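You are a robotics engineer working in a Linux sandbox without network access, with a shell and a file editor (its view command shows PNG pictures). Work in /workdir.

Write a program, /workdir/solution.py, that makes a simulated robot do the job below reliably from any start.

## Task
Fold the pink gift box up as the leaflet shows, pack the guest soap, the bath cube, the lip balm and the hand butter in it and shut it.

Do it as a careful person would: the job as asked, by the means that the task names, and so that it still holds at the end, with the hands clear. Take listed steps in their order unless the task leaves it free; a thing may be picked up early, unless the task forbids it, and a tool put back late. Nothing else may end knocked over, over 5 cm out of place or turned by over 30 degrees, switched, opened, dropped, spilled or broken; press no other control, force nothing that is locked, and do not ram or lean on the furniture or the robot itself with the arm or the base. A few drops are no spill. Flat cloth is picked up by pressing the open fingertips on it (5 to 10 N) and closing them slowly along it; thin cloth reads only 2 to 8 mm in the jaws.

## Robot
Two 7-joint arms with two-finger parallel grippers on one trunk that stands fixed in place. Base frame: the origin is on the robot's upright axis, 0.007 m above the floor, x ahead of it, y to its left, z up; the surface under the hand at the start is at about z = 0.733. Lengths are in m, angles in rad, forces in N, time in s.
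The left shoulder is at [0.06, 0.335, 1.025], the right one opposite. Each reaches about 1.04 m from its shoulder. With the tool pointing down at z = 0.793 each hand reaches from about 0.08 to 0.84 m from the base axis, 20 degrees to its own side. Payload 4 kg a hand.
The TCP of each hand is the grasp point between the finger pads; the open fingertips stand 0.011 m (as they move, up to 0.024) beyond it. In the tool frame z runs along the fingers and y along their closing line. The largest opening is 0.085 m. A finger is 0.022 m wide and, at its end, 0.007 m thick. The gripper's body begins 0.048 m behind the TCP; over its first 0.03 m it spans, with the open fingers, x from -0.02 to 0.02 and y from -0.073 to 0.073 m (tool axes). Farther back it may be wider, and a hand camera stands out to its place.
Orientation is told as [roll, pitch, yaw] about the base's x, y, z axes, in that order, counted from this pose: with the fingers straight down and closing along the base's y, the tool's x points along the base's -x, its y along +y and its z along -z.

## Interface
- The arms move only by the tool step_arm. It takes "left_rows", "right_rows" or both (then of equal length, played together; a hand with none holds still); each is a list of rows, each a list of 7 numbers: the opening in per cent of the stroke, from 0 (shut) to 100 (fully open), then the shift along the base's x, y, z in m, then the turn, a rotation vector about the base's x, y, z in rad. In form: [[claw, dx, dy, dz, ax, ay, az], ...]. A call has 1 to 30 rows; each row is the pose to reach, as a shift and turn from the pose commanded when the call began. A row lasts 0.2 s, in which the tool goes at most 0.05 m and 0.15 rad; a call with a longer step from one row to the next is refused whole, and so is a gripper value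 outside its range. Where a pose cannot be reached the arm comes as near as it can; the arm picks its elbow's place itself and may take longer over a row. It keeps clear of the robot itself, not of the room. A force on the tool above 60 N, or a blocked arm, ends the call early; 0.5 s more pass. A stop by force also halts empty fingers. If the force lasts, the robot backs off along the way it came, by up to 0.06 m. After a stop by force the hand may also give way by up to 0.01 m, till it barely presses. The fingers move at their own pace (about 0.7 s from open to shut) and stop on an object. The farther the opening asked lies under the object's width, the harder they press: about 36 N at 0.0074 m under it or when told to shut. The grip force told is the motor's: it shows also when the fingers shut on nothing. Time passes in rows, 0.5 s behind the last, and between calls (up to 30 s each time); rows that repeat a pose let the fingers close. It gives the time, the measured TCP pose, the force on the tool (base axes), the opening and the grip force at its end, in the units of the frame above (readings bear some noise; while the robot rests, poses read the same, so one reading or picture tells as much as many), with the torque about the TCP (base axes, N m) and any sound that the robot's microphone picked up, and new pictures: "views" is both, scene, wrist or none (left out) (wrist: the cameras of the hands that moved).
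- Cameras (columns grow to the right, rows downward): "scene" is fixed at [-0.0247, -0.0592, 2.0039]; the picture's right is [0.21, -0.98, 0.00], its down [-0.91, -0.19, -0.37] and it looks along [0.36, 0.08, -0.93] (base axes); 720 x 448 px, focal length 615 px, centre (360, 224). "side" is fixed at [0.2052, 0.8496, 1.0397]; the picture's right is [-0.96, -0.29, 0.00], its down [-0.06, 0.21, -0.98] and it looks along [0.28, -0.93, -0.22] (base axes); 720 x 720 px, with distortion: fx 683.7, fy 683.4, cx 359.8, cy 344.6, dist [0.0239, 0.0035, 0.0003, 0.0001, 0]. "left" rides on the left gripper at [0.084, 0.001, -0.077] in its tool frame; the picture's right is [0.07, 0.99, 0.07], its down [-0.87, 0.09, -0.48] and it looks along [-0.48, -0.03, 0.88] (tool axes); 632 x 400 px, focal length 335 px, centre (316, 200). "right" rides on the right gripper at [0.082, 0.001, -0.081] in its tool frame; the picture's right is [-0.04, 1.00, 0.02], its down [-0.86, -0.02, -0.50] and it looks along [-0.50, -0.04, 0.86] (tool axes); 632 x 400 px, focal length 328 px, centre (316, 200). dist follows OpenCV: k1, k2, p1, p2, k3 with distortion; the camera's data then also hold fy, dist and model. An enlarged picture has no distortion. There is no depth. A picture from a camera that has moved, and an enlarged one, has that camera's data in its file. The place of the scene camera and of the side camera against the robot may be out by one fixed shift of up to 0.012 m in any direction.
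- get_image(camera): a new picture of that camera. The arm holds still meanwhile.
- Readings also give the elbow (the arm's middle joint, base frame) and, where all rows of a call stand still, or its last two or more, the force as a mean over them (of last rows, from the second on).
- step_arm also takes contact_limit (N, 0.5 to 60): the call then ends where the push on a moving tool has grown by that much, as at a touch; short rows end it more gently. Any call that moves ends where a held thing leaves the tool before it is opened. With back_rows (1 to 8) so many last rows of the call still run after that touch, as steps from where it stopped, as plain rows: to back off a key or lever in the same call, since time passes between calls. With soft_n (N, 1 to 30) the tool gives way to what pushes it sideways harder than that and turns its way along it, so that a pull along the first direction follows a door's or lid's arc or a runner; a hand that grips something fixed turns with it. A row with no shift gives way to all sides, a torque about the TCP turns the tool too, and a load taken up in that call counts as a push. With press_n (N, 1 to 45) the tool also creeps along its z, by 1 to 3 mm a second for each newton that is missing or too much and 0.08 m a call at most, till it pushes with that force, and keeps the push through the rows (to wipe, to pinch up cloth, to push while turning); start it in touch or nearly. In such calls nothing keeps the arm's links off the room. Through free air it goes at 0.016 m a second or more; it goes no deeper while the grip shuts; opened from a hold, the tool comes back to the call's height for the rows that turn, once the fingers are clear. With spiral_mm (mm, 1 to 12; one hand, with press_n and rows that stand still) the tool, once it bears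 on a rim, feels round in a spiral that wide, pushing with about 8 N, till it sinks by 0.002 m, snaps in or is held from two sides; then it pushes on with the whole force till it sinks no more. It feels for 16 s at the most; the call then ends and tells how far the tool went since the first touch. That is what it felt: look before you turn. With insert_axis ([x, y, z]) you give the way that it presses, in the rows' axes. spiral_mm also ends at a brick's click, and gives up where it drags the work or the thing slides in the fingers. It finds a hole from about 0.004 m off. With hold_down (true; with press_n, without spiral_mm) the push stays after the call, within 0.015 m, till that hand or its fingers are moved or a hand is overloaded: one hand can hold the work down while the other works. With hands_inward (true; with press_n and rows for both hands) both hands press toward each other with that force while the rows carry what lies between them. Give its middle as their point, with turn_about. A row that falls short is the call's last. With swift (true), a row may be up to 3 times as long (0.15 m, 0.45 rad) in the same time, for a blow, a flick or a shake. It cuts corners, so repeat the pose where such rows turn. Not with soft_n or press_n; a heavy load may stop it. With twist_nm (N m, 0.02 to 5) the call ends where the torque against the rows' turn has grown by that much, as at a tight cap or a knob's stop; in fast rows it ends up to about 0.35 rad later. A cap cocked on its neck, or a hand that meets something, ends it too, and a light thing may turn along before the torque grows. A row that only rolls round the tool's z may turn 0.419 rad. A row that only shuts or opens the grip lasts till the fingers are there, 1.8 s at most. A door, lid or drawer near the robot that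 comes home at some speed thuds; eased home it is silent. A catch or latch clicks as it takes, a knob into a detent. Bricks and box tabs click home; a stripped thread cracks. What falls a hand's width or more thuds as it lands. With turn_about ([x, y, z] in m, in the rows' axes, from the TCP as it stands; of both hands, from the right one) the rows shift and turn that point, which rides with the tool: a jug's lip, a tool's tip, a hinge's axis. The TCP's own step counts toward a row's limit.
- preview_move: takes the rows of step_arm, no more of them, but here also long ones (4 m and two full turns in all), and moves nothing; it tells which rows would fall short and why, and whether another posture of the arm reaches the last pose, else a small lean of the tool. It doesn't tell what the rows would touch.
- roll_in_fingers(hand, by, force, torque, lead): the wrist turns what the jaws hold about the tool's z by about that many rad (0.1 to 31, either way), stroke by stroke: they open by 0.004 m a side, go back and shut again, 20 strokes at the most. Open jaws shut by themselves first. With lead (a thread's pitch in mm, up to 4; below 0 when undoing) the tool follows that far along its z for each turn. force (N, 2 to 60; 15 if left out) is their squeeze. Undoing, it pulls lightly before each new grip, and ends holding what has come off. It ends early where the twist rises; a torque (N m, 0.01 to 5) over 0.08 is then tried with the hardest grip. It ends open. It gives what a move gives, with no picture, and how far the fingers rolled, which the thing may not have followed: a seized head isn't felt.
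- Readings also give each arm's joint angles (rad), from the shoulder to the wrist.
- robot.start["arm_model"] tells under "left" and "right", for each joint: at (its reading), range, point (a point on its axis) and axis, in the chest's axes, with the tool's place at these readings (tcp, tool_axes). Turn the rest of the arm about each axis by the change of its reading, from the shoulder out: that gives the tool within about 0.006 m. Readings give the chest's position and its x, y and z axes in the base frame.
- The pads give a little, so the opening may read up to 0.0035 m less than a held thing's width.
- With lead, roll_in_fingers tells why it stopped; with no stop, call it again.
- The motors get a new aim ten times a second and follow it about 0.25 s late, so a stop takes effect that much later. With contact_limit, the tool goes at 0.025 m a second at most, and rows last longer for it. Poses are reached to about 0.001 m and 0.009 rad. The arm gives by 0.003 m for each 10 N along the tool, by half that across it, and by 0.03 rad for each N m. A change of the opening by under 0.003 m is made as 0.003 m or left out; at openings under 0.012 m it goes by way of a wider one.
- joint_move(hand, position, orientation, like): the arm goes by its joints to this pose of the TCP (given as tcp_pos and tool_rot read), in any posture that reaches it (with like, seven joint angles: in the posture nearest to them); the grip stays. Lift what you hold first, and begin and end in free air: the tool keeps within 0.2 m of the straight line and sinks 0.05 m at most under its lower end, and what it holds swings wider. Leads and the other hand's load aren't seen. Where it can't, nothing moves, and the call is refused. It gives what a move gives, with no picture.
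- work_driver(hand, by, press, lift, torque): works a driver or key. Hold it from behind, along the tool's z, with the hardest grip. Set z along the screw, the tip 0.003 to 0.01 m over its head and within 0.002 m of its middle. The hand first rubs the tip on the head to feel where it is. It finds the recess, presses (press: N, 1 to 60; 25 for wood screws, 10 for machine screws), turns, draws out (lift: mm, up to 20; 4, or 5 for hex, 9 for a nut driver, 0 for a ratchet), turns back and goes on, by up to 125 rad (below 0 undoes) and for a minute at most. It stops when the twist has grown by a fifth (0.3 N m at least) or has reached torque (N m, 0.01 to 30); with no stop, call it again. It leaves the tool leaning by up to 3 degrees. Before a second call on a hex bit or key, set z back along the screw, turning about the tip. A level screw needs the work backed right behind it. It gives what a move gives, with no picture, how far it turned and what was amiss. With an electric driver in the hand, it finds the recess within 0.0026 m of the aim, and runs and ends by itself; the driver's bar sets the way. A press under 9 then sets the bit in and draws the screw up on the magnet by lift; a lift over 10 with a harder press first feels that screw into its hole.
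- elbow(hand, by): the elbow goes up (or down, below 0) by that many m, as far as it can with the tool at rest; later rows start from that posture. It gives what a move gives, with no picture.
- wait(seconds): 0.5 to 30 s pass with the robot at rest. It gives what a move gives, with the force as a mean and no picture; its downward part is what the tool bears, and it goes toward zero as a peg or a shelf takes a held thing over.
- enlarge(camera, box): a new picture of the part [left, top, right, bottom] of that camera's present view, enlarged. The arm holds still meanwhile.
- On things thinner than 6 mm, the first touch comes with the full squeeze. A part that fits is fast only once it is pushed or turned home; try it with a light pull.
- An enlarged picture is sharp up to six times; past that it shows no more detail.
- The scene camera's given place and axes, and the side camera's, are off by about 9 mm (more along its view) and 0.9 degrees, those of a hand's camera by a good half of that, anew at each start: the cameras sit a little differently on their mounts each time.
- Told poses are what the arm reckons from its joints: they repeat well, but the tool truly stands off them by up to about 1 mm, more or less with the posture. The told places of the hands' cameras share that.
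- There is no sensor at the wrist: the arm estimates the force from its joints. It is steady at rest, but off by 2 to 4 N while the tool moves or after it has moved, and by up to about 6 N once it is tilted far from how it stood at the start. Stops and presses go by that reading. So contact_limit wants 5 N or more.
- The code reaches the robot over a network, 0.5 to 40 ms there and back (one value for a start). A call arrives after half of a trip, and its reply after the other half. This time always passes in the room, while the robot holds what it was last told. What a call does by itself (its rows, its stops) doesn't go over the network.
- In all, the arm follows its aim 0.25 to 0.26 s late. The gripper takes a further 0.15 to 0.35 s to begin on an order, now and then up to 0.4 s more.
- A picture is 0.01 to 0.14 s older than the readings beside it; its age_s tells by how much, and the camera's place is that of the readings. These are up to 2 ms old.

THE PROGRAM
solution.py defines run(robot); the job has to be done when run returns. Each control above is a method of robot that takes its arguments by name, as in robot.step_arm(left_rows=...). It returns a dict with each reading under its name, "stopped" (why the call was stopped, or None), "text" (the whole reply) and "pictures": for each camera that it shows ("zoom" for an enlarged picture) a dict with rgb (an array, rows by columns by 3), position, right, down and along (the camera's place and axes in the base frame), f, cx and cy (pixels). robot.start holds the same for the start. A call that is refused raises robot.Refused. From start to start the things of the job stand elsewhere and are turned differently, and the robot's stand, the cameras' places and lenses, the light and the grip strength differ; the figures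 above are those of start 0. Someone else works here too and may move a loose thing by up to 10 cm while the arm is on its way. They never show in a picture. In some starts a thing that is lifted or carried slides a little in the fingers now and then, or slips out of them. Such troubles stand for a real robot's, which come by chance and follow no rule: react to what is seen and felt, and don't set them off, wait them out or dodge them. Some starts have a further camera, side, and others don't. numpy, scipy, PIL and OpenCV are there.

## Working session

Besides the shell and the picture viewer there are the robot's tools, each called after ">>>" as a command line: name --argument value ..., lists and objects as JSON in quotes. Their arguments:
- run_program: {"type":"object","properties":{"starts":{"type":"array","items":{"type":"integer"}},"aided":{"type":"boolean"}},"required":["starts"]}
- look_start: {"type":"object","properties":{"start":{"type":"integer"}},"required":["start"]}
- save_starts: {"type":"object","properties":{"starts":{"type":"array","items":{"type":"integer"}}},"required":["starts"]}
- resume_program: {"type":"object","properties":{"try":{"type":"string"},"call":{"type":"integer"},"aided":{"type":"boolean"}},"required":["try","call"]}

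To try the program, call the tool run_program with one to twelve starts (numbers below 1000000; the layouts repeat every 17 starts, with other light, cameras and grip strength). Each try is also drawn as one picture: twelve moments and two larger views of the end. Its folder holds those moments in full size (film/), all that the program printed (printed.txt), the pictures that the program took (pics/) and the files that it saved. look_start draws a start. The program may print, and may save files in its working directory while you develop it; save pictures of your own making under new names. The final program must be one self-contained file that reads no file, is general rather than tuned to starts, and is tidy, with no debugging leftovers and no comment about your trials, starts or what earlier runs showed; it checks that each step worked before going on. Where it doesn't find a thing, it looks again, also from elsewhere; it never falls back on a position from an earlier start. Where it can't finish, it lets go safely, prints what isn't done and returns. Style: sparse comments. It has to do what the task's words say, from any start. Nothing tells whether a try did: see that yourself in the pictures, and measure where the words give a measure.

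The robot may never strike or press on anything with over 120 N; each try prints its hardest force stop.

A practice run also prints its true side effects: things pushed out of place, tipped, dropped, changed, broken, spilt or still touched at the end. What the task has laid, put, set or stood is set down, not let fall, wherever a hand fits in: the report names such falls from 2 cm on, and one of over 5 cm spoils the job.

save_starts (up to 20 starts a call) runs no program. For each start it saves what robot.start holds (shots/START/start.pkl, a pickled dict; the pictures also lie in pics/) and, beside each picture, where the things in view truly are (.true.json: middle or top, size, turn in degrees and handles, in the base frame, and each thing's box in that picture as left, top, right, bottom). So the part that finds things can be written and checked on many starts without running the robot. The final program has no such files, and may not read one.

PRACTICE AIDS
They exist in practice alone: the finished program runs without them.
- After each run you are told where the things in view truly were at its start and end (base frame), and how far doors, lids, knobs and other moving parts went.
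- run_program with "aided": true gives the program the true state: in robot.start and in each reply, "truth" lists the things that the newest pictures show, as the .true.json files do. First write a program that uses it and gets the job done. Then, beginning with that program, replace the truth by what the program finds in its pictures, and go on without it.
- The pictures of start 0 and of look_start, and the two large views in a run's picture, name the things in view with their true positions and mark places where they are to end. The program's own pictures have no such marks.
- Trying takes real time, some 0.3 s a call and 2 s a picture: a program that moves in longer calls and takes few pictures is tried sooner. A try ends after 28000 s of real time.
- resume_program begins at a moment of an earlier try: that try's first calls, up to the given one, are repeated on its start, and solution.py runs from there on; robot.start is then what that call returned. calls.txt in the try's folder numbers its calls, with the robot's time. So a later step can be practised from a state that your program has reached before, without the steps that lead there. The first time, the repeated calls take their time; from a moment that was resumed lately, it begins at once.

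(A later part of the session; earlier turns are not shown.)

```bash
cd /workdir/dev; wc -l a_base.py b_eyes.py c_job.py d_dev.py; cat mk.sh fin.sh; cat c_job.py
```

```text
  241 a_base.py
  372 b_eyes.py
  776 c_job.py
   94 d_dev.py
 1483 total
#!/bin/bash
# mk.sh 'body of run' [TRY CALL]
cd /workdir/dev; { cat a_base.py; [ -f b_eyes.py ] && cat b_eyes.py; cat c_job.py d_dev.py; python3 st.py "${@:2}"; echo; echo "def run(robot):"; echo "$1" | sed 's/^/    /'; } > ../solution.py; python3 -m py_compile ../solution.py
#!/bin/bash
cd /workdir/dev; { cat a_base.py b_eyes.py c_job.py; printf '\n\ndef run(robot):\n    Job(robot).run()\n'; } > ${1:-../solution.py}; python3 -m py_compile ${1:-../solution.py}


class Job:
    def __init__(self, robot):
        self.robot = robot
        self.arms = Arms(robot)
        self.trims = {camera: np.zeros(7) for camera in CAMERAS}
        self.box = {'x': 450., 'y': 150., 'z': 740., 'yaw': -90., **dict.fromkeys(PANELS, 0.)}
        self.pincher = None
        self.stowed = {}

    @property
    def origin(self):
        return vec(self.box['x'], self.box['y'], self.box['z'])

    def at(self, hand, x, y, z, out=0., back=0., spin=0., gap=0., point=(0, 0, 0), box=None):
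        """The aim that puts `point` (from the fingertips, hand upright) at a place in the box frame.

        x and the lean `out` count toward the hand's own side; `spin` turns its camera inward.
        """
        s, box = SIDE[hand], box or self.box
        tip = vec(s * x, y, z) - rot(-back, s * out) @ (vec(*point) * (s, 1, 1))
        frame = rot(z=box['yaw'])
        lean = frame @ vec(s * out, back, 0)
        return np.r_[frame @ tip + (box['x'], box['y'], box['z']), lean[:2], box['yaw'] + 90 - s * spin, gap]

    def shifted(self, hand, x=0., y=0., z=0., gap=None):
        aim = self.arms.aim[hand].copy()
        aim[:3] += rot(z=self.box['yaw']) @ vec(SIDE[hand] * x, y, z)
        if gap is not None:
            aim[6] = gap
        return aim

    def in_box_frame(self, point):
        return (point - self.origin) @ rot(z=self.box['yaw'])

    def tip(self, hand):
        return self.in_box_frame(self.arms.measured(hand)[:3])

    def go(self, hand, *aims, **options):
        self.both(**{hand: aims}, **options)

    def both(self, **options):
        ways = {h: options.pop(h) for h in SIDE if h in options}
        stop = self.arms.move(ways, **options)
        check(not stop, f'an arm was stopped: {stop}')

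    def hover(self, hand, *aims, **options):
        """Goes to a last aim that lies in free air, and makes up for any shortfall on the way."""
        self.go(hand, *aims, hold=1, **options)
        if np.linalg.norm((self.arms.measured(hand) - aims[-1])[:6]) > 1.5:
            self.arms.aim[hand] = self.arms.measured(hand)
            self.go(hand, aims[-1], **options)

    def lookout(self, hand, box=None):
        return self.at(hand, 170, -10, 175, 42, 0, 90, 60, box=box)

    def stand_back(self, hand, *way):
        self.hover(hand, *way, self.lookout(hand))

    def side_view(self, hand, z):
        """The aim from which the hand's camera sees the whole box with its lid, slantwise from the side."""
        return self.at(hand, 180, -10, z, 72, 0, 90, 85)

    def press(self, hand, x, y, force, out=35, back=0, step=10):
        self.go(hand, self.at(hand, x, y, CARD + 2.5 - .42 * force, out, back), step=step)

    def touch(self, hand, aim):
        """Lowers the hand toward the aim till it meets something; gives the height of its fingertips."""
        stop = self.arms.move({hand: aim}, step=2.5, contact_limit=6)
        check('force' in (stop or ''), 'the table was not felt where the cameras show it')
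        return self.arms.measured(hand)[2]

    def let_go(self):
        """Opens what is gripped, and draws both hands out and away from the box."""
        self.pincher = None
        for hand in sorted(SIDE, key=self.arms.grips):
            aim = self.arms.measured(hand)
            if aim[2] < self.box['z'] + 165 or SIDE[hand] * self.tip(hand)[0] < 140:
                if self.arms.grips(hand):
                    aim[6] = min(85, self.arms.gap(hand) + 18)
                    self.arms.move({hand: aim}, hold=3)
                out = raised(aim, 4) - np.r_[80 * tool_pose(aim)[1][:, 2], 0, 0, 0, 0]
                way = [raised(aim, 4), out, raised(out, max(0, self.box['z'] + 150 - out[2]))]
                self.arms.move({hand: way}, step=25)
                self.arms.move({hand: self.shifted(hand, x=max(0, 170 - SIDE[hand] * self.tip(hand)[0]))})
                self.arms.move({hand: self.lookout(hand, self.squared())})

    def attempt(self, step, *arguments, creases=(), tries=3):
        """Does the step; after a failure lets go, looks how the `creases` stand and does it again."""
        for _ in range(tries - 1):
            try:
                return step(*arguments)
            except Failed as trouble:
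                self.let_go()
                if 'reach' in str(trouble):
                    self.limber_right_arm()
                self.look({name: self.box[name] for name in creases})
        return step(*arguments)

    def views(self, *cameras):
        self.arms.wait(.5)
        aims = {h: self.arms.measured(h, np.r_[self.arms.aim[h][:6], self.arms.gap(h)]) for h in SIDE}
        return [View(camera, self.robot.get_image(camera=camera)['pictures'][camera], self.trims[camera],
                     np.vstack([hand_balls(aims[h], h != camera) for h in SIDE])) for camera in cameras]

    def look(self, folded=None):
        """Finds the box anew, with the creases in `folded` near the angles given; tells how far it has moved."""
        folded, before = folded or {}, self.box
        views = self.views(*SIDE)
        box = track_box(views, before, folded)
        if match(views, box) < .7:
            views += self.views('scene')
            guesses = [search_box(views, {**before, **folded}, *scope) for scope in ((16, 0), (144, 40))]
            found = [box] + [track_box(views, guess, folded) for guess in guesses]
            box = max(found, key=lambda other: likeness(views, other))
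        check(match(views, box) > .45, 'the box does not look as it should')
        self.box = box
        return box_distance(box, before)

    def squared(self):
        return {**self.box, 'x': max(390, self.box['x']), 'yaw': np.clip(self.box['yaw'], -102, -82)}

    def park(self, middle):
        """Takes the hands to both sides of this y, where their cameras overlook the table."""
        aims = {h: vec(410, middle - 300 * s, 1000, 0, -45 * s, -90 * s, 85) for h, s in SIDE.items()}
        for hand in sorted(SIDE, key=lambda h: SIDE[h] * (aims[h][1] - self.arms.aim[h][1])):
            if self.arms.reading[hand + '_joint angles'][6] < 0:
                self.arms.unwind(hand, aims[hand])
            else:
                self.go(hand, aims[hand])

    def sight_blank(self):
        """Searches all the table for the flat blank; gives the views if it is found."""
        views = self.views(*CAMERAS)
        trims = {camera: trim.copy() for camera, trim in self.trims.items()}
        box = fit_box(views, search_box(views, {**self.box, 'yaw': -90}, 360, 180),
                      {'x': 20, 'y': 20, 'z': 6, 'yaw': 5}, reaches=(25, 16, 10, 6, 4, 2), trims=trims)
        if match(views, box) < .65:
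            return []
        self.box, self.trims = box, trims
        return views

    def find_blank(self):
        for middle in (170, 20, 270):
            self.park(middle)
            views = self.sight_blank()
            if views:
                self.both(**{h: self.lookout(h, self.squared()) for h in SIDE})
                return views + self.sight_blank()
        raise Failed('the flat box was not found')

    def place_blank(self):
        """Slides the blank to where both arms reach it well and nothing is in their way."""
        room = free_table(self.find_blank(), self.box)
        outline = np.vstack([MARKS.place[MARKS.cut][::2, :2], HAND_ROOM])

        def bother(box):
            space = room(outline @ rot(z=-box['yaw'])[:2, :2] + (box['x'], box['y'])).min()
            ease = min(reach_margin(aim[0], self.at(*aim, box=box)) for aim in HARDEST_AIMS) if space > -20 else -50
            return (3 * max(0, 16 - space) + max(0, 25 - ease) + .1 * max(0, box['y'] - 200)
                    + .4 * abs(box['yaw'] + 92) + max(0, abs(box['yaw'] + 92) - 8) - .3 * min(space, 30))

        near = [{**self.box, 'x': self.box['x'] + x, 'y': self.box['y'] + y, 'yaw': yaw}
                for x, y, yaw in product(span(-72, 72, 6), span(-72, 72, 12), span(-100, -84, 4))]
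        goal = min(near, key=lambda box: bother(box) + .03 * box_distance(box, self.box))
        for _ in range(3):
            self.attempt(self.push_blank, goal)
            if box_distance(self.box, goal) < 16:
                break
        check(abs(self.box['yaw'] - goal['yaw']) < 15, 'the flat box could not be turned square')

    def push_blank(self, goal):
        """Feels the table's height in two opposite notches of the blank, and slides that along between the hands."""
        diagonal = 1 if self.box['yaw'] < -110 else -1

        def in_notch(hand, room, z, box=None):
            return self.at(hand, 147.5 + room, diagonal * SIDE[hand] * (62 + room), z + 1, 0, 8, 90, box=box)

        for _ in range(3):
            self.both(**{h: in_notch(h, 8, 80) for h in SIDE})
            before = self.box
            self.sight_blank()
            if box_distance(self.box, before) < 25:
                break
        self.both(**{h: in_notch(h, 8, 20) for h in SIDE}, step=25)
        felt = {h: self.touch(h, in_notch(h, 8, -22)) - in_notch(h, 8, 0)[2] for h in SIDE}
        check(abs(felt['left'] - felt['right']) < 3, 'the hands felt the table at different heights')
        way = [{**self.box, **{key: self.box[key] + part * (goal[key] - self.box[key]) for key in ('x', 'y', 'yaw')}}
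               for part in np.linspace(0, 1, 9)]
        self.both(**{h: [in_notch(h, 2.5, felt[h], box) for box in way] for h in SIDE}, step=12, hold=1)
        self.box = {**way[-1], 'z': self.box['z'] + np.mean(list(felt.values()))}
        self.both(**{h: [in_notch(h, 8, 6), in_notch(h, 8, 50), self.lookout(h)] for h in SIDE})
        views = self.views(*CAMERAS)
        self.box = fit_box(views, search_box(views, self.box, 120, 60), {'x': 20, 'y': 20, 'yaw': 5}, trims=self.trims)

    def trim_cameras(self):
        """Finds how the cameras sit on their mounts, from views of the flat blank with the hands turned three ways."""
        views = self.views(*CAMERAS)
        for hand in SIDE:
            for y, spin in ((-10, 0), (110, 180)):
                aims = [self.at(hand, 70, y, 140, out, 0, spin, 60) for out in (10, 20, 30, 40)]
                self.arms.move({hand: max(aims, key=lambda aim: min(40, reach_margin(hand, aim)))})
                views += self.views(hand)
            self.stand_back(hand)
        trims = {camera: trim.copy() for camera, trim in self.trims.items()}
        box = fit_box(views, {**self.box, **dict.fromkeys(PANELS, 0.)}, {'x': 20, 'y': 20, 'yaw': 5}, trims=trims)
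        check(match(views, box) > .75, 'the views of the flat box do not agree')
        self.box, self.trims = box, trims

    def front_edge(self, angle, bite, above=0.):
        """The right hand's aim with the inner edge of a pad against the blank's front edge."""
        y, z = polar(165.4 - bite, angle)
        return self.at('right', 30, 54 - y, z + above - .3, 0, -7, 90, 30, point=(0, -15, 0))

    def feel_table(self):
        self.go('right', self.front_edge(0, -9, 10), step=25)
        return self.touch('right', self.front_edge(0, -9, -12)) - self.origin[2] - 2.6

    def break_back_crease(self):
        """Lifts the front half by its edge, so that it stays a little off the table."""
        self.both(left=self.at('left', 0, 84, 40, 35, 8), right=self.front_edge(0, -9, 50))
        check(self.look() < 12, 'the box was moved')
        table = self.feel_table()
        self.go('left', self.at('left', 0, 84, 12, 35, 8), step=20)
        self.press('left', 0, 84, 22, back=8)
        self.go('right', self.front_edge(0, -8, table), self.front_edge(0, 10, table), step=5)
        self.go('right', *[self.front_edge(a, 10, table) for a in (1, 3, *span(6, 46, 5))], step=15)
        self.arms.wait(2.5)
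        self.go('right', *[self.front_edge(a, b) for a, b in ((38, 10), (30, 9), (24, 6), (22, -14))], step=15)
        self.hover('right', self.at('right', 30, -125, 70, self.off_trunk(), -15, 180))
        self.look({'floor': 16})
        check(self.box['floor'] > 9, 'its front half did not come off the table')

    def off_trunk(self):
        """How far the right hand leans out before the box, so that its arm clears the robot's trunk."""
        return np.interp(self.box['y'], (170, 330), (0, 25))

    def behind_wall(self, end, angle, radius, x, out, lean):
        """The right hand's aim with its fingertips on the outside of the front (end -1) or back (1) wall."""
        y, z = vec(54, 1.5) + polar(radius, angle) + polar(finger_standoff(end, angle + lean), angle - 90)
        return self.at('right', x, end * y, z, out, end * lean, 90 if end > 0 else 180)

    def overfold_wall(self, end, x, out, lean, goal):
        """Presses a wall that lies at 128 degrees on to `goal` and lets its crease set."""
        angle = 128.
        for _ in range(20):
            force = np.linalg.norm(self.arms.force('right'))
            y, z = polar(np.clip(min(.9 * (goal - angle), .6 * (30 - force)), 0, 12), angle + 88)
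            self.go('right', self.shifted('right', y=end * y, z=z), step=6)
            y, z = self.tip('right')[1:] * (end, 1) - (54, 1.5)
            radius = np.hypot(y, z)
            angle = np.degrees(np.arctan2(z, y) + np.arcsin(finger_standoff(end, goal + lean) / radius))
            if angle > goal - 1:
                break
        self.go('right', self.behind_wall(end, goal + 5, radius, x, out, lean))
        self.arms.wait(7)

    def lift_front_wall(self):
        """Presses the floor down again while the front wall rests on a fingertip, and lifts that on."""
        def under(angle, bite):
            y, z = polar(57.4 - bite, angle)
            return self.at('right', 30, -54 - y, z, self.off_trunk(), -22, 180, point=(0, 11, 12))

        self.go('right', under(26, -22), under(25, 8), step=15)
        self.go('left', self.at('left', 0, 84, 45, 35), self.at('left', 30, 15, 40, 35), step=25)
        self.press('left', 30, 15, 28, step=6)
        self.go('right', *[under(a, np.interp(a, (25, 50), (10, 6))) for a in span(25, 60, 8)], step=8)
        self.box.update({'floor': 0., 'back wall': self.box['floor']})
        self.look({'front wall': 54})
        check(self.box['front wall'] > 35, 'the front wall slid off the finger')

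    def raise_front_wall(self):
        self.break_back_crease()
        self.lift_front_wall()
        out = self.off_trunk()
        arc = [self.behind_wall(-1, a, 46, 30, out, 22) for a in span(65, 128, 10)]
        self.go('right', *arc, step=10)
        self.overfold_wall(-1, 30, out, 22, 147)
< truncated lines 291-508 >
...  views, masks = [], []
        for aside in (0, 110):
            x, y = self.beside_box(place)
            views.append(self.overlook(x + aside, y + (aside if y < 30 else -aside)))
            spot = next((s for s in self.loose(name, views[-1]) if np.linalg.norm(s.place - place) < 45), None)
            if spot and not aside:
                place = spot.place
                if spot.lies_flat:
                    return spot, views[0]
            masks.append(spot.mask if spot else np.zeros(views[-1].pink.shape, np.uint8))
        spot = fit_tumbled(name, views, masks, place, self.box['z'])
        if not spot and GIFTS[name].is_round and masks[1].any():
            spot = fit_upturned(name, views[0], place, self.box['z'])
        return spot, views[0]

    def find_gift(self, name):
        """Looks for the gift, first where the tray stands and then elsewhere."""
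        for x, y in ((350, 0), (220, -30), (330, 120), (470, 0), (220, 100), (350, -70)):
            spots = self.loose(name, self.overlook(x, y)) or self.loose(name, *self.views('scene'))
            for glimpse in spots[:2]:
                spot, view = self.inspect(name, glimpse.place)
                if spot:
                    return spot, view
        raise Failed(f'the {name} was not found')

    def best_grip(self, name, spot, view, tried):
        """The grip with most room for the fingers, the hand and the arm, shunning the yaws that were `tried`."""
        others = [other.outline for kind in GIFTS for other in spot_gifts(view, kind, self.box['z'])
                  if np.linalg.norm(other.place - spot.place) > 20]
        packing_yaw = self.box['yaw'] + 90

        def ease(grip):
            yaw, half = grip.aim[5], grip.aim[6] / 2
            fingers = [spot.place + polar(x, yaw) + polar(s * (half + y), yaw + 90)
                       for x, y, s in product((-13, 0, 11), (0, 13), (-1, 1))]
            room = [-cv2.pointPolygonTest(outline, point.tolist(), True) for point in fingers for outline in others]
            camera_way = [self.beside_box(spot.place - polar(100, a)) for a in span(yaw, packing_yaw, 10)]
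            hits_box = any(x < (160 if y > 10 else 107) for x, y in camera_way)
            return (4 * min([5, *room]) + min(25, reach_margin('right', grip.aim)) - .03 * abs(yaw + 80)
                    - 10 * (spot.length > 1.25 * grip.width) - 60 * hits_box
                    - 9 * sum(abs(wrap(yaw - old, 180)) < 30 for old in tried))

        grips, is_disc = [], GIFTS[name].is_round and spot.height < 30
        heading = np.degrees(np.arctan2(*(spot.place - SHOULDER['right'][:2])[::-1]))
        for turn in range(-360, 360, 15 if is_disc else 90):
            yaw, width = spot.yaw + turn, spot.width if turn % 180 and not is_disc else spot.length
            if -165 - heading < yaw < max(42 - heading, packing_yaw + 12):
                aim = np.r_[spot.place, self.box['z'] + 11, polar(-14, yaw), yaw, min(85, width + 14)]
                grips.append(Grip(raised(aim, 120), aim, width, 12))
        return max(grips, key=ease)

    def grip_by_wall(self, spot):
        """The grip for drawing a gift away from the box, with the hand leaning clear of the wall and the lid."""
        x, y = np.transpose([self.beside_box(point) for point in spot.outline[:, 0]])
        x, y, width = (x.min() + x.max()) / 2, (y.min() + y.max()) / 2, np.ptp(y)
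        way = [self.at('right', max(least, x), y, z, 50, 0, 90, min(85, width + 16))
               for least, z in ((190, 110), (105, 11.5))]
        return Grip(*way, width, width - spot.width + 9)

    def grasp(self, grip):
        self.go('right', raised(grip.aim, 32), step=25)
        self.arms.move({'right': grip.aim}, step=5, contact_limit=8)
        if self.arms.measured('right')[2] < grip.aim[2] + 5:
            for squeeze in span(3, grip.slack, 3):
                self.go('right', self.shifted('right', gap=grip.width - squeeze), hold=4)
                if self.arms.reading['right_gripper_force'] > 14:
                    return True
        self.go('right', self.shifted('right', z=3, gap=grip.aim[6]), hold=3)
        return False

    def pick(self, name):
        """Grips the gift lengthwise; first draws it from the box, turns it or lays it flat if that is needed."""
        last, tried = np.inf, []
        for _ in range(12):
            spot, view = self.find_gift(name)
            by_wall = self.beside_box(spot.place)[0] < 195
            grip = self.grip_by_wall(spot) if by_wall else self.best_grip(name, spot, view, tried)
            self.hover('right', grip.approach, raised(grip.aim, spot.height + 25))
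            places = [last] + [other.place for other in spot_gifts(*self.views('right'), name, self.box['z'])]
            last = spot.place
            if min(np.linalg.norm(place - spot.place) for place in places) > 5:
                continue
            crosswise = not by_wall and spot.length > 1.25 * grip.width
            if not self.grasp(grip):
                tried.append(grip.aim[5])
                self.stand_back('right', raised(grip.aim, 45), grip.approach)
            elif by_wall or crosswise or spot.height > 30:
                tried = []
                self.set_aside(-14 if crosswise else 50)
            else:
                return
            self.look()
        raise Failed(f'the {name} could not be gripped')

    def set_aside(self, out):
        """Sets the gripped gift down where it is free on all sides, with the hand leaning `out`."""
        width, gap = self.arms.gap('right'), self.arms.aim['right'][6]
        aim = self.at('right', 212, -10, self.tip('right')[2] - TRAY_FLOOR, out, 0, 90, gap)
        self.hover('right', self.shifted('right', z=35), raised(aim, 40), raised(aim, 18), step=35, carrying=True)
        self.arms.move({'right': aim}, step=4, contact_limit=8)
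        self.go('right', self.shifted('right', z=2, gap=min(85, width + 14)), hold=3)
        self.stand_back('right', self.shifted('right', z=70))

    def put(self, name):
        """Carries the gripped gift low over the side wall and sets it down at its place in the box."""
        x, y = GIFTS[name].place
        width, gap = self.arms.gap('right'), self.arms.aim['right'][6]
        lowest = self.tip('right')[2] - TRAY_FLOOR + CARD + .09 * width

        def over_place(z):
            return self.at('right', x, y, lowest + z, -10 * np.sign(x), -14, 0, gap)

        beside = [self.at('right', x, -12, z, 0, -14, 0, gap) for x, z in ((160, 56), (135, 96))]
        lifted = self.shifted('right', z=40)
        turning = (lifted + beside[0]) / 2
        turning[:2] = self.at('right', max(212, self.beside_box(turning[:2])[0]), -12, 0)[:2]
        self.hover('right', lifted, turning, *beside, over_place(80), step=35, carrying=True)
        self.go('right', over_place(36), step=15, carrying=True)
        check(self.arms.grips('right'), f'the {name} slipped out of the fingers')
        self.arms.move({'right': over_place(0)}, step=4, contact_limit=8)
        self.go('right', self.shifted('right', gap=width + 7), hold=3)
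        self.go('right', self.shifted('right', x=-4 * np.sign(x), y=-3, z=22), step=10)

    def packed(self, name):
        """Looks into the box, from two sides if need be, whether the gift lies in it beside those packed before."""
        for x, y in ((0, 0), (GIFTS[name].place[0], 15)):
            self.go('right', self.at('right', x, y, 110, 0, -14, 0, 60))
            seen = [self.beside_box(spot.place) for view in self.views('right', 'left')
                    for spot in spot_gifts(view, name, self.box['z'])]
            alike = [place for other, place in self.stowed.items() if abs(GIFTS[other].hue - GIFTS[name].hue) < 40]
            inside = [place for place in seen if (abs(place) < (75, 50)).all()
                      and all(np.linalg.norm(place - other) > 28 for other in alike)]
            if inside:
                self.stowed[name] = inside[0]
                break
        self.stand_back('right', self.at('right', 120, -30, 150, 20, -14, 0, 60))
        self.look()
        return name in self.stowed

    def pack(self, name):
        for _ in range(4):
            try:
                self.pick(name)
                self.put(name)
            except Failed:
                self.set_down()
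                self.let_go()
                self.stand_back('right')
                self.look()
                self.go('right', self.at('right', 120, -30, 150, 20, -14, 0, 60))
            if self.packed(name):
                return
        raise Failed(f'the {name} did not get into the box')

    def set_down(self):
        """Lowers a gift that is still gripped till it rests on something."""
        if self.arms.grips('right') and self.arms.gap('right') > 12:
            self.arms.move({'right': self.shifted('right', z=8 - self.tip('right')[2])}, step=5, contact_limit=8)

    def on_lid(self, lid, flap, along, off=0.):
        """y and z of the place `along` the tuck flap from its crease and `off` its middle, outward."""
        turn = self.box['back wall'] + lid
        hinge = vec(54, 1.5) + polar(58, self.box['back wall'])
        return hinge + polar(104.3, turn) + polar(along, turn + flap) + polar(off, turn + flap - 90)

    def slide_box(self):
        """Slides the packed box to where the right arm has room to tuck the lid in."""
        self.pinch_front_wall('left', 38)
        goal = {**self.box, 'x': 445., 'y': np.clip(110, self.box['y'] - 120, self.box['y']), 'yaw': -90.}
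        way = [self.at('left', 40, -54, z, 28, 0, 90, box=goal) for z in (38, 36)]
        self.go('left', self.shifted('left', z=2), *way, step=12)
        self.box = goal
        self.look()

    def limber_right_arm(self):
        """Brings the arm back into its best posture, well away from the box."""
        away = self.at('right', 330, -10, 270, 45, 0, 90, 60, box=self.squared())
        self.arms.move({'right': away})
        with suppress(Failed):
            self.arms.unwind('right', away)
        self.stand_back('right')

    def fold_tuck_flap(self, goal=125):
        def grip(flap, gap, x=58):
            return self.at('right', x, *self.on_lid(2, flap, 36), 90, 0, 358 - self.box['back wall'] - flap, gap)

        self.pinch_front_wall('left', 38)
        now = self.box['tuck flap']
        self.hover('right', self.at('right', 170, 20, 200, 55, 0, 230, 40), grip(now, 40, 150))
        self.go('right', grip(now, 40), step=25)
        self.go('right', grip(now, 6), hold=4)
        self.go('right', *[grip(a, 6) for a in span(now, goal, 8)])
        self.arms.wait(6)
        self.go('right', *[grip(a, 6) for a in span(goal, 68, 8)])
        self.go('right', grip(68, 20), hold=2)
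        self.go('right', grip(68, 20, 160), self.lookout('right'), self.side_view('right', 200))
        self.look({'tuck flap': 67})
        self.stand_back('right')
        check(self.box['tuck flap'] > 45, 'the tuck flap does not stay folded')

    def fold_wing(self, hand, gap=12):
        def fork(angle):
            x, y = vec(79.5, 57) + polar(41, -angle)
            back = np.interp(angle, (30, 60, 90), (13, 6.5, 0))
            return self.at(hand, x, y, 110, 60, 0, 90, 56, point=(-11, -28 - back, 0))

        self.pinch_front_wall(OTHER[hand], 38)
        self.go(hand, self.at(hand, 160, 110, 130, 60, 0, 90, 56), fork(-20))
        self.go(hand, *[fork(a) for a in span(-20, 135, 12)], step=15)
        self.go(hand, self.at(hand, 50, 59, 110, 60, 0, 90, gap, point=(-11, gap / 2, 0)), hold=3, step=5)
        self.arms.wait(6)
        self.go(hand, fork(135), hold=2)
        self.go(hand, fork(110), fork(85), self.at(hand, 150, 40, 130, 60, 0, 90, 56), step=15)
        self.stand_back(hand)
        self.look({hand + ' lid wing': 94})
        check(self.box[hand + ' lid wing'] > 82, f'the {hand} wing of the lid does not stay folded')

    def lower_lid(self):
        def behind(lid):
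            off = finger_standoff(1, self.box['back wall'] + lid + 8)
            return self.at('right', 10, *self.on_lid(lid, 0, -20, off), 28, 8, 90, point=(11, 0, 0))

        self.go('right', self.at('right', 130, 100, 180, 35, 5, 90), behind(-12))
        self.go('right', *[behind(a) for a in (*span(-12, 54, 10), *span(46, 14, 8))], step=15)
        self.stand_back('right', self.shifted('right', z=40))
        self.look({'lid': 21})

    def on_corner(self, lid, flap, above=0.):
        """The right hand's aim with one fingertip on the lid and the other on the tuck flap."""
        front, rear = self.on_lid(lid, flap, 27, 1.5), self.on_lid(lid, 0, -22, 1.5)
        y, z = rear - front
        middle = (front + rear) / 2 + polar(above, 65 + lid)
        out = np.interp(lid, (31, 56), (30, 12))
        return self.at('right', -10, *middle, out, -np.degrees(np.arctan2(z, y)), 90, np.hypot(y, z), point=(8, 0, 0))

    def tuck_lid_in(self, flap=113):
        lids = np.maximum((31, 45, 56), min(self.box['lid'] + 2, 60))
        beside = self.on_corner(lids[0], 45, 35) + vec(0, -60, 15, 0, 0, 0, 0)
        self.hover('right', beside, self.on_corner(lids[0], 45, 30))
        self.go('right', *map(self.on_corner, lids, (65, 90, flap)), step=5)
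        self.go('right', *[self.on_corner(a, flap) for a in span(lids[-1], 71, 3)])
        self.go('right', self.on_corner(75, 80), self.on_corner(80, 30), step=3)
        self.go('right', self.on_corner(84, 0), self.on_corner(94, 0), step=3)
        self.arms.wait(8)
        self.go('right', self.on_corner(84, 0), step=2)
        self.stand_back('right', self.shifted('right', z=70))

    def close_lid(self):
        self.let_front_wall_go()
        self.limber_right_arm()
        self.hold_box('left')
        if self.box['lid'] < 15:
            self.lower_lid()
        self.tuck_lid_in()
        self.stand_back('left', self.shifted('left', x=5, z=30))
        self.both(**{h: self.side_view(h, 130) for h in SIDE})
        self.box['tuck flap'] = 88.
        self.look({'lid': 90})
        check(self.box['lid'] > 78, 'the lid does not stay shut')

    def shut(self):
        self.attempt(self.slide_box)
        self.attempt(self.fold_tuck_flap, creases=('lid', 'tuck flap'))
        for hand in ('right', 'left'):
            self.attempt(self.fold_wing, hand, creases=('lid', hand + ' lid wing'))
        self.attempt(self.close_lid, creases=('lid', 'tuck flap'))

    def run(self):
        steps = [('folding the box', self.fold), *[(f'packing the {name}', partial(self.pack, name)) for name in GIFTS],
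                 ('shutting the box', self.shut)]
        for i, (_, step) in enumerate(steps):
            try:
                step()
            except Failed as trouble:
                with suppress(Failed):
                    self.set_down()
                    self.let_go()
                print(f'Not done: {", ".join(what for what, _ in steps[i:])} ({trouble}).')
                return
        print('The box is folded, packed and shut.')
```

```bash
cd /workdir/dev; sed -n 288,512p c_job.py
```

```text
        self.go('left', self.shifted('left', z=30), self.at('left', 138, 0, 20, 42))
        self.press('left', 138, 0, 32, 42)

    def raise_back_wall(self):
        def flap(angle, x=52):
            return self.behind_wall(1, angle, 184, x, 55, 0)

        if self.tip('left')[2] > 20:
            self.pin_left_side()
        self.go('right', flap(32, 105), flap(8, 105))
        rise = [flap(a) for a in span(8, 130, 7)]
        slide = [self.behind_wall(1, a, r, 0, 26, 18) for a, r in ((130, 184), (127, 100), (126, 45))]
        self.go('right', *rise, step=24)
        self.go('right', *slide, step=20)
        self.overfold_wall(1, 0, 26, 18, 150)
        self.go('right', *slide[::-1], step=15)
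        self.go('right', *rise[:7:-1], step=24)
        self.stand_back('right', self.shifted('right', x=120))
        self.stand_back('left', self.shifted('left', z=80))
        self.box.update({hand + ' back ear': -20. for hand in SIDE})
        self.look({'back wall': 88})
        check(self.box['back wall'] > 75, 'the back wall does not stay up')

    def pinch_front_wall(self, hand, z=22):
        """Has this hand hold the box by its front wall, in place of the other."""
        if self.pincher == hand:
            return
        self.let_front_wall_go()
        y = -54 - 35 / np.tan(np.radians(self.box['front wall']))
        self.hover(hand, self.at(hand, 75, y, 85, 28, 0, 90, 30))
        check(self.look() < 10, 'the box was moved')
        self.go(hand, self.at(hand, 40, y, z, 28, 0, 90, 30), step=20)
        self.go(hand, self.at(hand, 40, -54, z, 28, 0, 90, 0), hold=4)
        self.go(hand, self.shifted(hand, z=-2))
        check(self.arms.grips(hand), 'the front wall is not between the fingers')
        self.pincher, self.box['front wall'] = hand, 90.
        self.look()

    def let_front_wall_go(self):
        hand, self.pincher = self.pincher, None
        if hand:
            self.go(hand, self.shifted(hand, z=3, gap=30), hold=3)
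            self.stand_back(hand, self.at(hand, 70, -54, 85, 28, 0, 90, 30),
                            self.at(hand, 130, -54, 130, 35, 0, 90, 30))
            self.look()

    def fold_front_ear(self, hand):
        arc = [self.at(hand, *(vec(87.5, -54) + polar(40, a)), 22, 8, np.interp(a, (-65, 30), (10, 0)))
               for a in span(-65, 140, 15)]
        self.go(hand, self.at(hand, 130, -80, 100, 8, 10), raised(arc[0], 50))
        self.go(hand, *arc, step=15)
        self.arms.wait(6)
        self.go(hand, *arc[:7:-1], step=15)
        self.go(hand, self.shifted(hand, x=15, z=60))

    def fold_back_ear(self, hand):
        push = [self.at(hand, *(vec(87.5, 55) + polar(42, -a)), np.interp(a, (0, 50), (18, 22)), 52, 5,
                        point=(-6.5, -11, 0)) for a in span(-70, 50, 15)]
        self.go(hand, self.at(hand, 175, 30, 50, 48), self.at(hand, 162, 114, 34, 52, 5), push[0])
        self.go(hand, *push, self.at(hand, 110, 21, 17, 48, -8), step=15)
        arc = [self.at(hand, *(vec(87.5, 54) + polar(38, -a)), 16, out, -14)
               for a, out in ((70, 40), (90, 25), (110, 15), (130, 10), (143, 10))]
        self.go(hand, *arc, step=12)
        self.arms.wait(6)
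        self.go(hand, *arc[::-1], self.at(hand, 120, 15, 16, 40, -14), step=15)
        self.stand_back(hand, self.at(hand, 190, 0, 60, 40))

    def fold_ears(self, hand):
        ears = {hand + ' front ear': self.fold_front_ear, hand + ' back ear': self.fold_back_ear}
        self.pinch_front_wall(OTHER[hand])
        for ear, fold in ears.items():
            if self.box[ear] < 70:
                fold(hand)
        self.stand_back(hand)
        self.look({'back wall': 80, **dict.fromkeys(ears, 92)})
        check(min(self.box[ear] for ear in ears) > 70, f'the {hand} ears do not stay folded')

    def right_back_wall(self, hand):
        """Stands the back wall upright again with the tuck flap between the open fingers."""
        def fork(y, x=52):
            return self.at(hand, x, y, 184, 55, 0, 90, 80)

        self.pinch_front_wall(OTHER[hand])
        now = self.on_lid(0, 0, 22)[0]
        self.go(hand, fork(now, 150), fork(now, 100))
        self.go(hand, fork(now), fork(-12), step=20)
        self.arms.wait(3)
        self.go(hand, fork(20), step=8)
        self.go(hand, fork(80), fork(90), fork(94), fork(97), step=25)
        self.stand_back(hand, fork(75), fork(75, 150))
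        self.look({'back wall': 88})
        check(80 < self.box['back wall'] < 100, 'the back wall does not stand upright')

    def finger(self, hand, place, out, gap):
        """The aim that puts the back of the inner finger at this x and z."""
        return self.at(hand, place[0], -6, place[1], out, 0, 0, gap, point=(-gap / 2 - 8, 0, 0))

    def sweep(self, hand, start, end, gap):
        return [self.finger(hand, WALL_FOOT + polar(101, a), 42, gap) for a in span(start, end, 8)]

    def lift_side(self, hand):
        """Gets a finger under the side panel; while that lies flat, the other hand tips the box up."""
        holder = OTHER[hand]
        if self.box[hand + ' outer wall'] < 25:
            self.pinch_front_wall(holder)
            grip = self.arms.aim[holder].copy()
            self.both(**{hand: [self.finger(hand, (232, 75), 42, 0), self.finger(hand, (226, 25), 42, 0)],
                         holder: [grip, self.at(holder, 40, -54, 35, 37, 0, 90)]})
            self.go(hand, self.finger(hand, (194, 25), 42, 0), step=15)
            self.go(holder, grip)
        else:
            self.go(hand, self.finger(hand, (225, 130), 35, 0), self.finger(hand, (220, 30), 42, 0))
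        self.go(hand, *self.sweep(hand, 15, 45, 0), step=15)
        self.box.update({hand + ' wall top': 6., hand + ' inner wall': 6.})
        self.look({hand + ' outer wall': 42})
        check(self.box[hand + ' outer wall'] > 25, f'the finger did not get under the {hand} side')

    def crease_side(self, hand):
        self.lift_side(hand)
        self.go(hand, *self.sweep(hand, 45, 93, 0), *self.sweep(hand, 85, 30, 0), step=15)
        self.stand_back(hand, self.finger(hand, (220, 70), 35, 0), self.finger(hand, (220, 130), 35, 0))
        self.box.update({hand + ' wall top': 1., hand + ' inner wall': 1.})
        self.look({hand + ' outer wall': 38})

    def jaws(self, hand, z, gap, out):
        """The aim with the outer pad against the side wall."""
        return self.at(hand, 93, -6, z + 37, out, gap=gap, point=(gap / 2, 0, 37))

    def roll_side(self, hand):
        """Rolls the side over the ears and draws its inner wall up to the slots."""
        self.lift_side(hand)
        self.go(hand, *self.sweep(hand, 45, 88, 32), step=15)
        over = ((105, 41, 36), (120, 39, 30), (140, 37, 24), (160, 34, 16), (184, 32, 10))
        self.go(hand, *[self.finger(hand, vec(87, 59.4) + polar(r, a), out, 34) for a, r, out in over], step=10)
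        self.arms.wait(6)
        self.go(hand, self.finger(hand, (54, 40), 3, 34), self.finger(hand, (54, 26), 0, 34),
                self.jaws(hand, 14, 37, -8), step=7)
        self.arms.clicks = 0
        for gap, out in ((30, -6.5), (24, -4.5), (18, -2), (13, 0)):
            self.go(hand, self.jaws(hand, 15, gap, out), hold=2)
        self.seat_tabs(hand)
        self.box.update({f'{hand} {name}': 90. for name in (*SIDE_CREASES, 'front ear', 'back ear')})
        check(self.arms.clicks >= 2, f'the {hand} tabs did not click into their slots')

    def seat_tabs(self, hand):
        for gap, out in ((9, 0), (5, -2), (0, -3)):
            self.go(hand, self.jaws(hand, 14, gap, out), hold=5)
            self.go(hand, self.jaws(hand, 7, gap, out), step=3)
            if self.arms.clicks >= 2:
                break
        self.go(hand, self.at(hand, 87, -6, 12, gap=30), hold=3)
        self.go(hand, self.at(hand, 87, -6, 75, gap=30))
        self.go(hand, self.at(hand, 87, -6, 73, 15, point=(5, 0, 0)), hold=2)
        self.go(hand, self.at(hand, 87, -6, 52, 15, point=(5, 0, 0)), step=5)

    def hold_box(self, hand):
        """Lays the fingers on top of a finished side, clear of the lid's way."""
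        self.go(hand, self.at(hand, 120, -15, 110, 70, 0, 90), self.at(hand, 87.5, -15, 80, 80, 0, 90), hold=1)
        self.go(hand, self.at(hand, 87.5, -15, 59.5, 80, 0, 90), step=4)
        self.look()

    def lock_right_side(self):
        self.pinch_front_wall('left')
        self.roll_side('right')

    def lock_left_side(self):
        self.let_front_wall_go()
        if self.tip('right')[2] > 80:
            self.pinch_front_wall('right')
        self.roll_side('left')

    def fold(self):
        self.place_blank()
        self.attempt(self.trim_cameras)
        self.attempt(self.raise_front_wall, creases=('floor', 'front wall', 'back wall'))
        self.attempt(self.raise_back_wall, creases=('back wall',))
        for hand in ('right', 'left'):
            self.attempt(self.fold_ears, hand, creases=('back wall', hand + ' front ear', hand + ' back ear'))
        self.attempt(self.right_back_wall, 'left', creases=('back wall',))
        self.attempt(self.crease_side, 'left', creases=('left outer wall',))
        self.attempt(self.lock_right_side, creases=['right ' + name for name in SIDE_CREASES])
        self.attempt(self.lock_left_side, creases=['left ' + name for name in SIDE_CREASES])
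        self.let_front_wall_go()
        self.both(**{h: [self.shifted(h, z=50), self.lookout(h)] for h in SIDE})
        self.look({hand + ' outer wall': 90 for hand in SIDE})
        check(min(self.box[hand + ' outer wall'] for hand in SIDE) > 80, 'a side has sprung open')

    def beside_box(self, place):
        return self.in_box_frame(vec(*place, 0))[:2]

    def overlook(self, x, y):
        """The right hand's view from straight over this place in the box frame, or as near as the lid allows."""
        eye = self.at('right', max(x, 150), y, 230)[:3]
        aims = [np.r_[eye - rot(z=yaw) @ rot(y=lean) @ vec(-84, 0, 91), polar(lean, yaw), yaw, 85]
                for lean, yaw in product((29, 20, 10), (-90, -60, -120))]
        aim = max(aims, key=lambda other: min(25, reach_margin('right', other)))
        now = self.arms.aim['right']
        self.arms.move({'right': [raised(now, max(0, aim[2] - 50 - now[2])), aim]})
        return self.views('right')[0]

    def loose(self, name, view):
        """Where the view shows this gift to the right of the box, the likeliest place first."""
        gift = GIFTS[name]
        return [spot for spot in spot_gifts(view, name, self.box['z'], .04)
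                if (spot.off_hue < gift.sure_range or spot.lies_flat and spot.is_round == gift.is_round)
                and 180 < spot.place[0] < 760 and 90 < self.beside_box(spot.place)[0] < 620]

    def inspect(self, name, place):
        """Looks down on the place, and from the side too if the gift does not lie flat; gives footprint and view."""
        views, masks = [], []
        for aside in (0, 110):
            x, y = self.beside_box(place)
            views.append(self.overlook(x + aside, y + (aside if y < 30 else -aside)))
            spot = next((s for s in self.loose(name, views[-1]) if np.linalg.norm(s.place - place) < 45), None)
            if spot and not aside:
                place = spot.place
                if spot.lies_flat:
                    return spot, views[0]
            masks.append(spot.mask if spot else np.zeros(views[-1].pink.shape, np.uint8))
        spot = fit_tumbled(name, views, masks, place, self.box['z'])
        if not spot and GIFTS[name].is_round and masks[1].any():
            spot = fit_upturned(name, views[0], place, self.box['z'])
        return spot, views[0]

    def find_gift(self, name):
```

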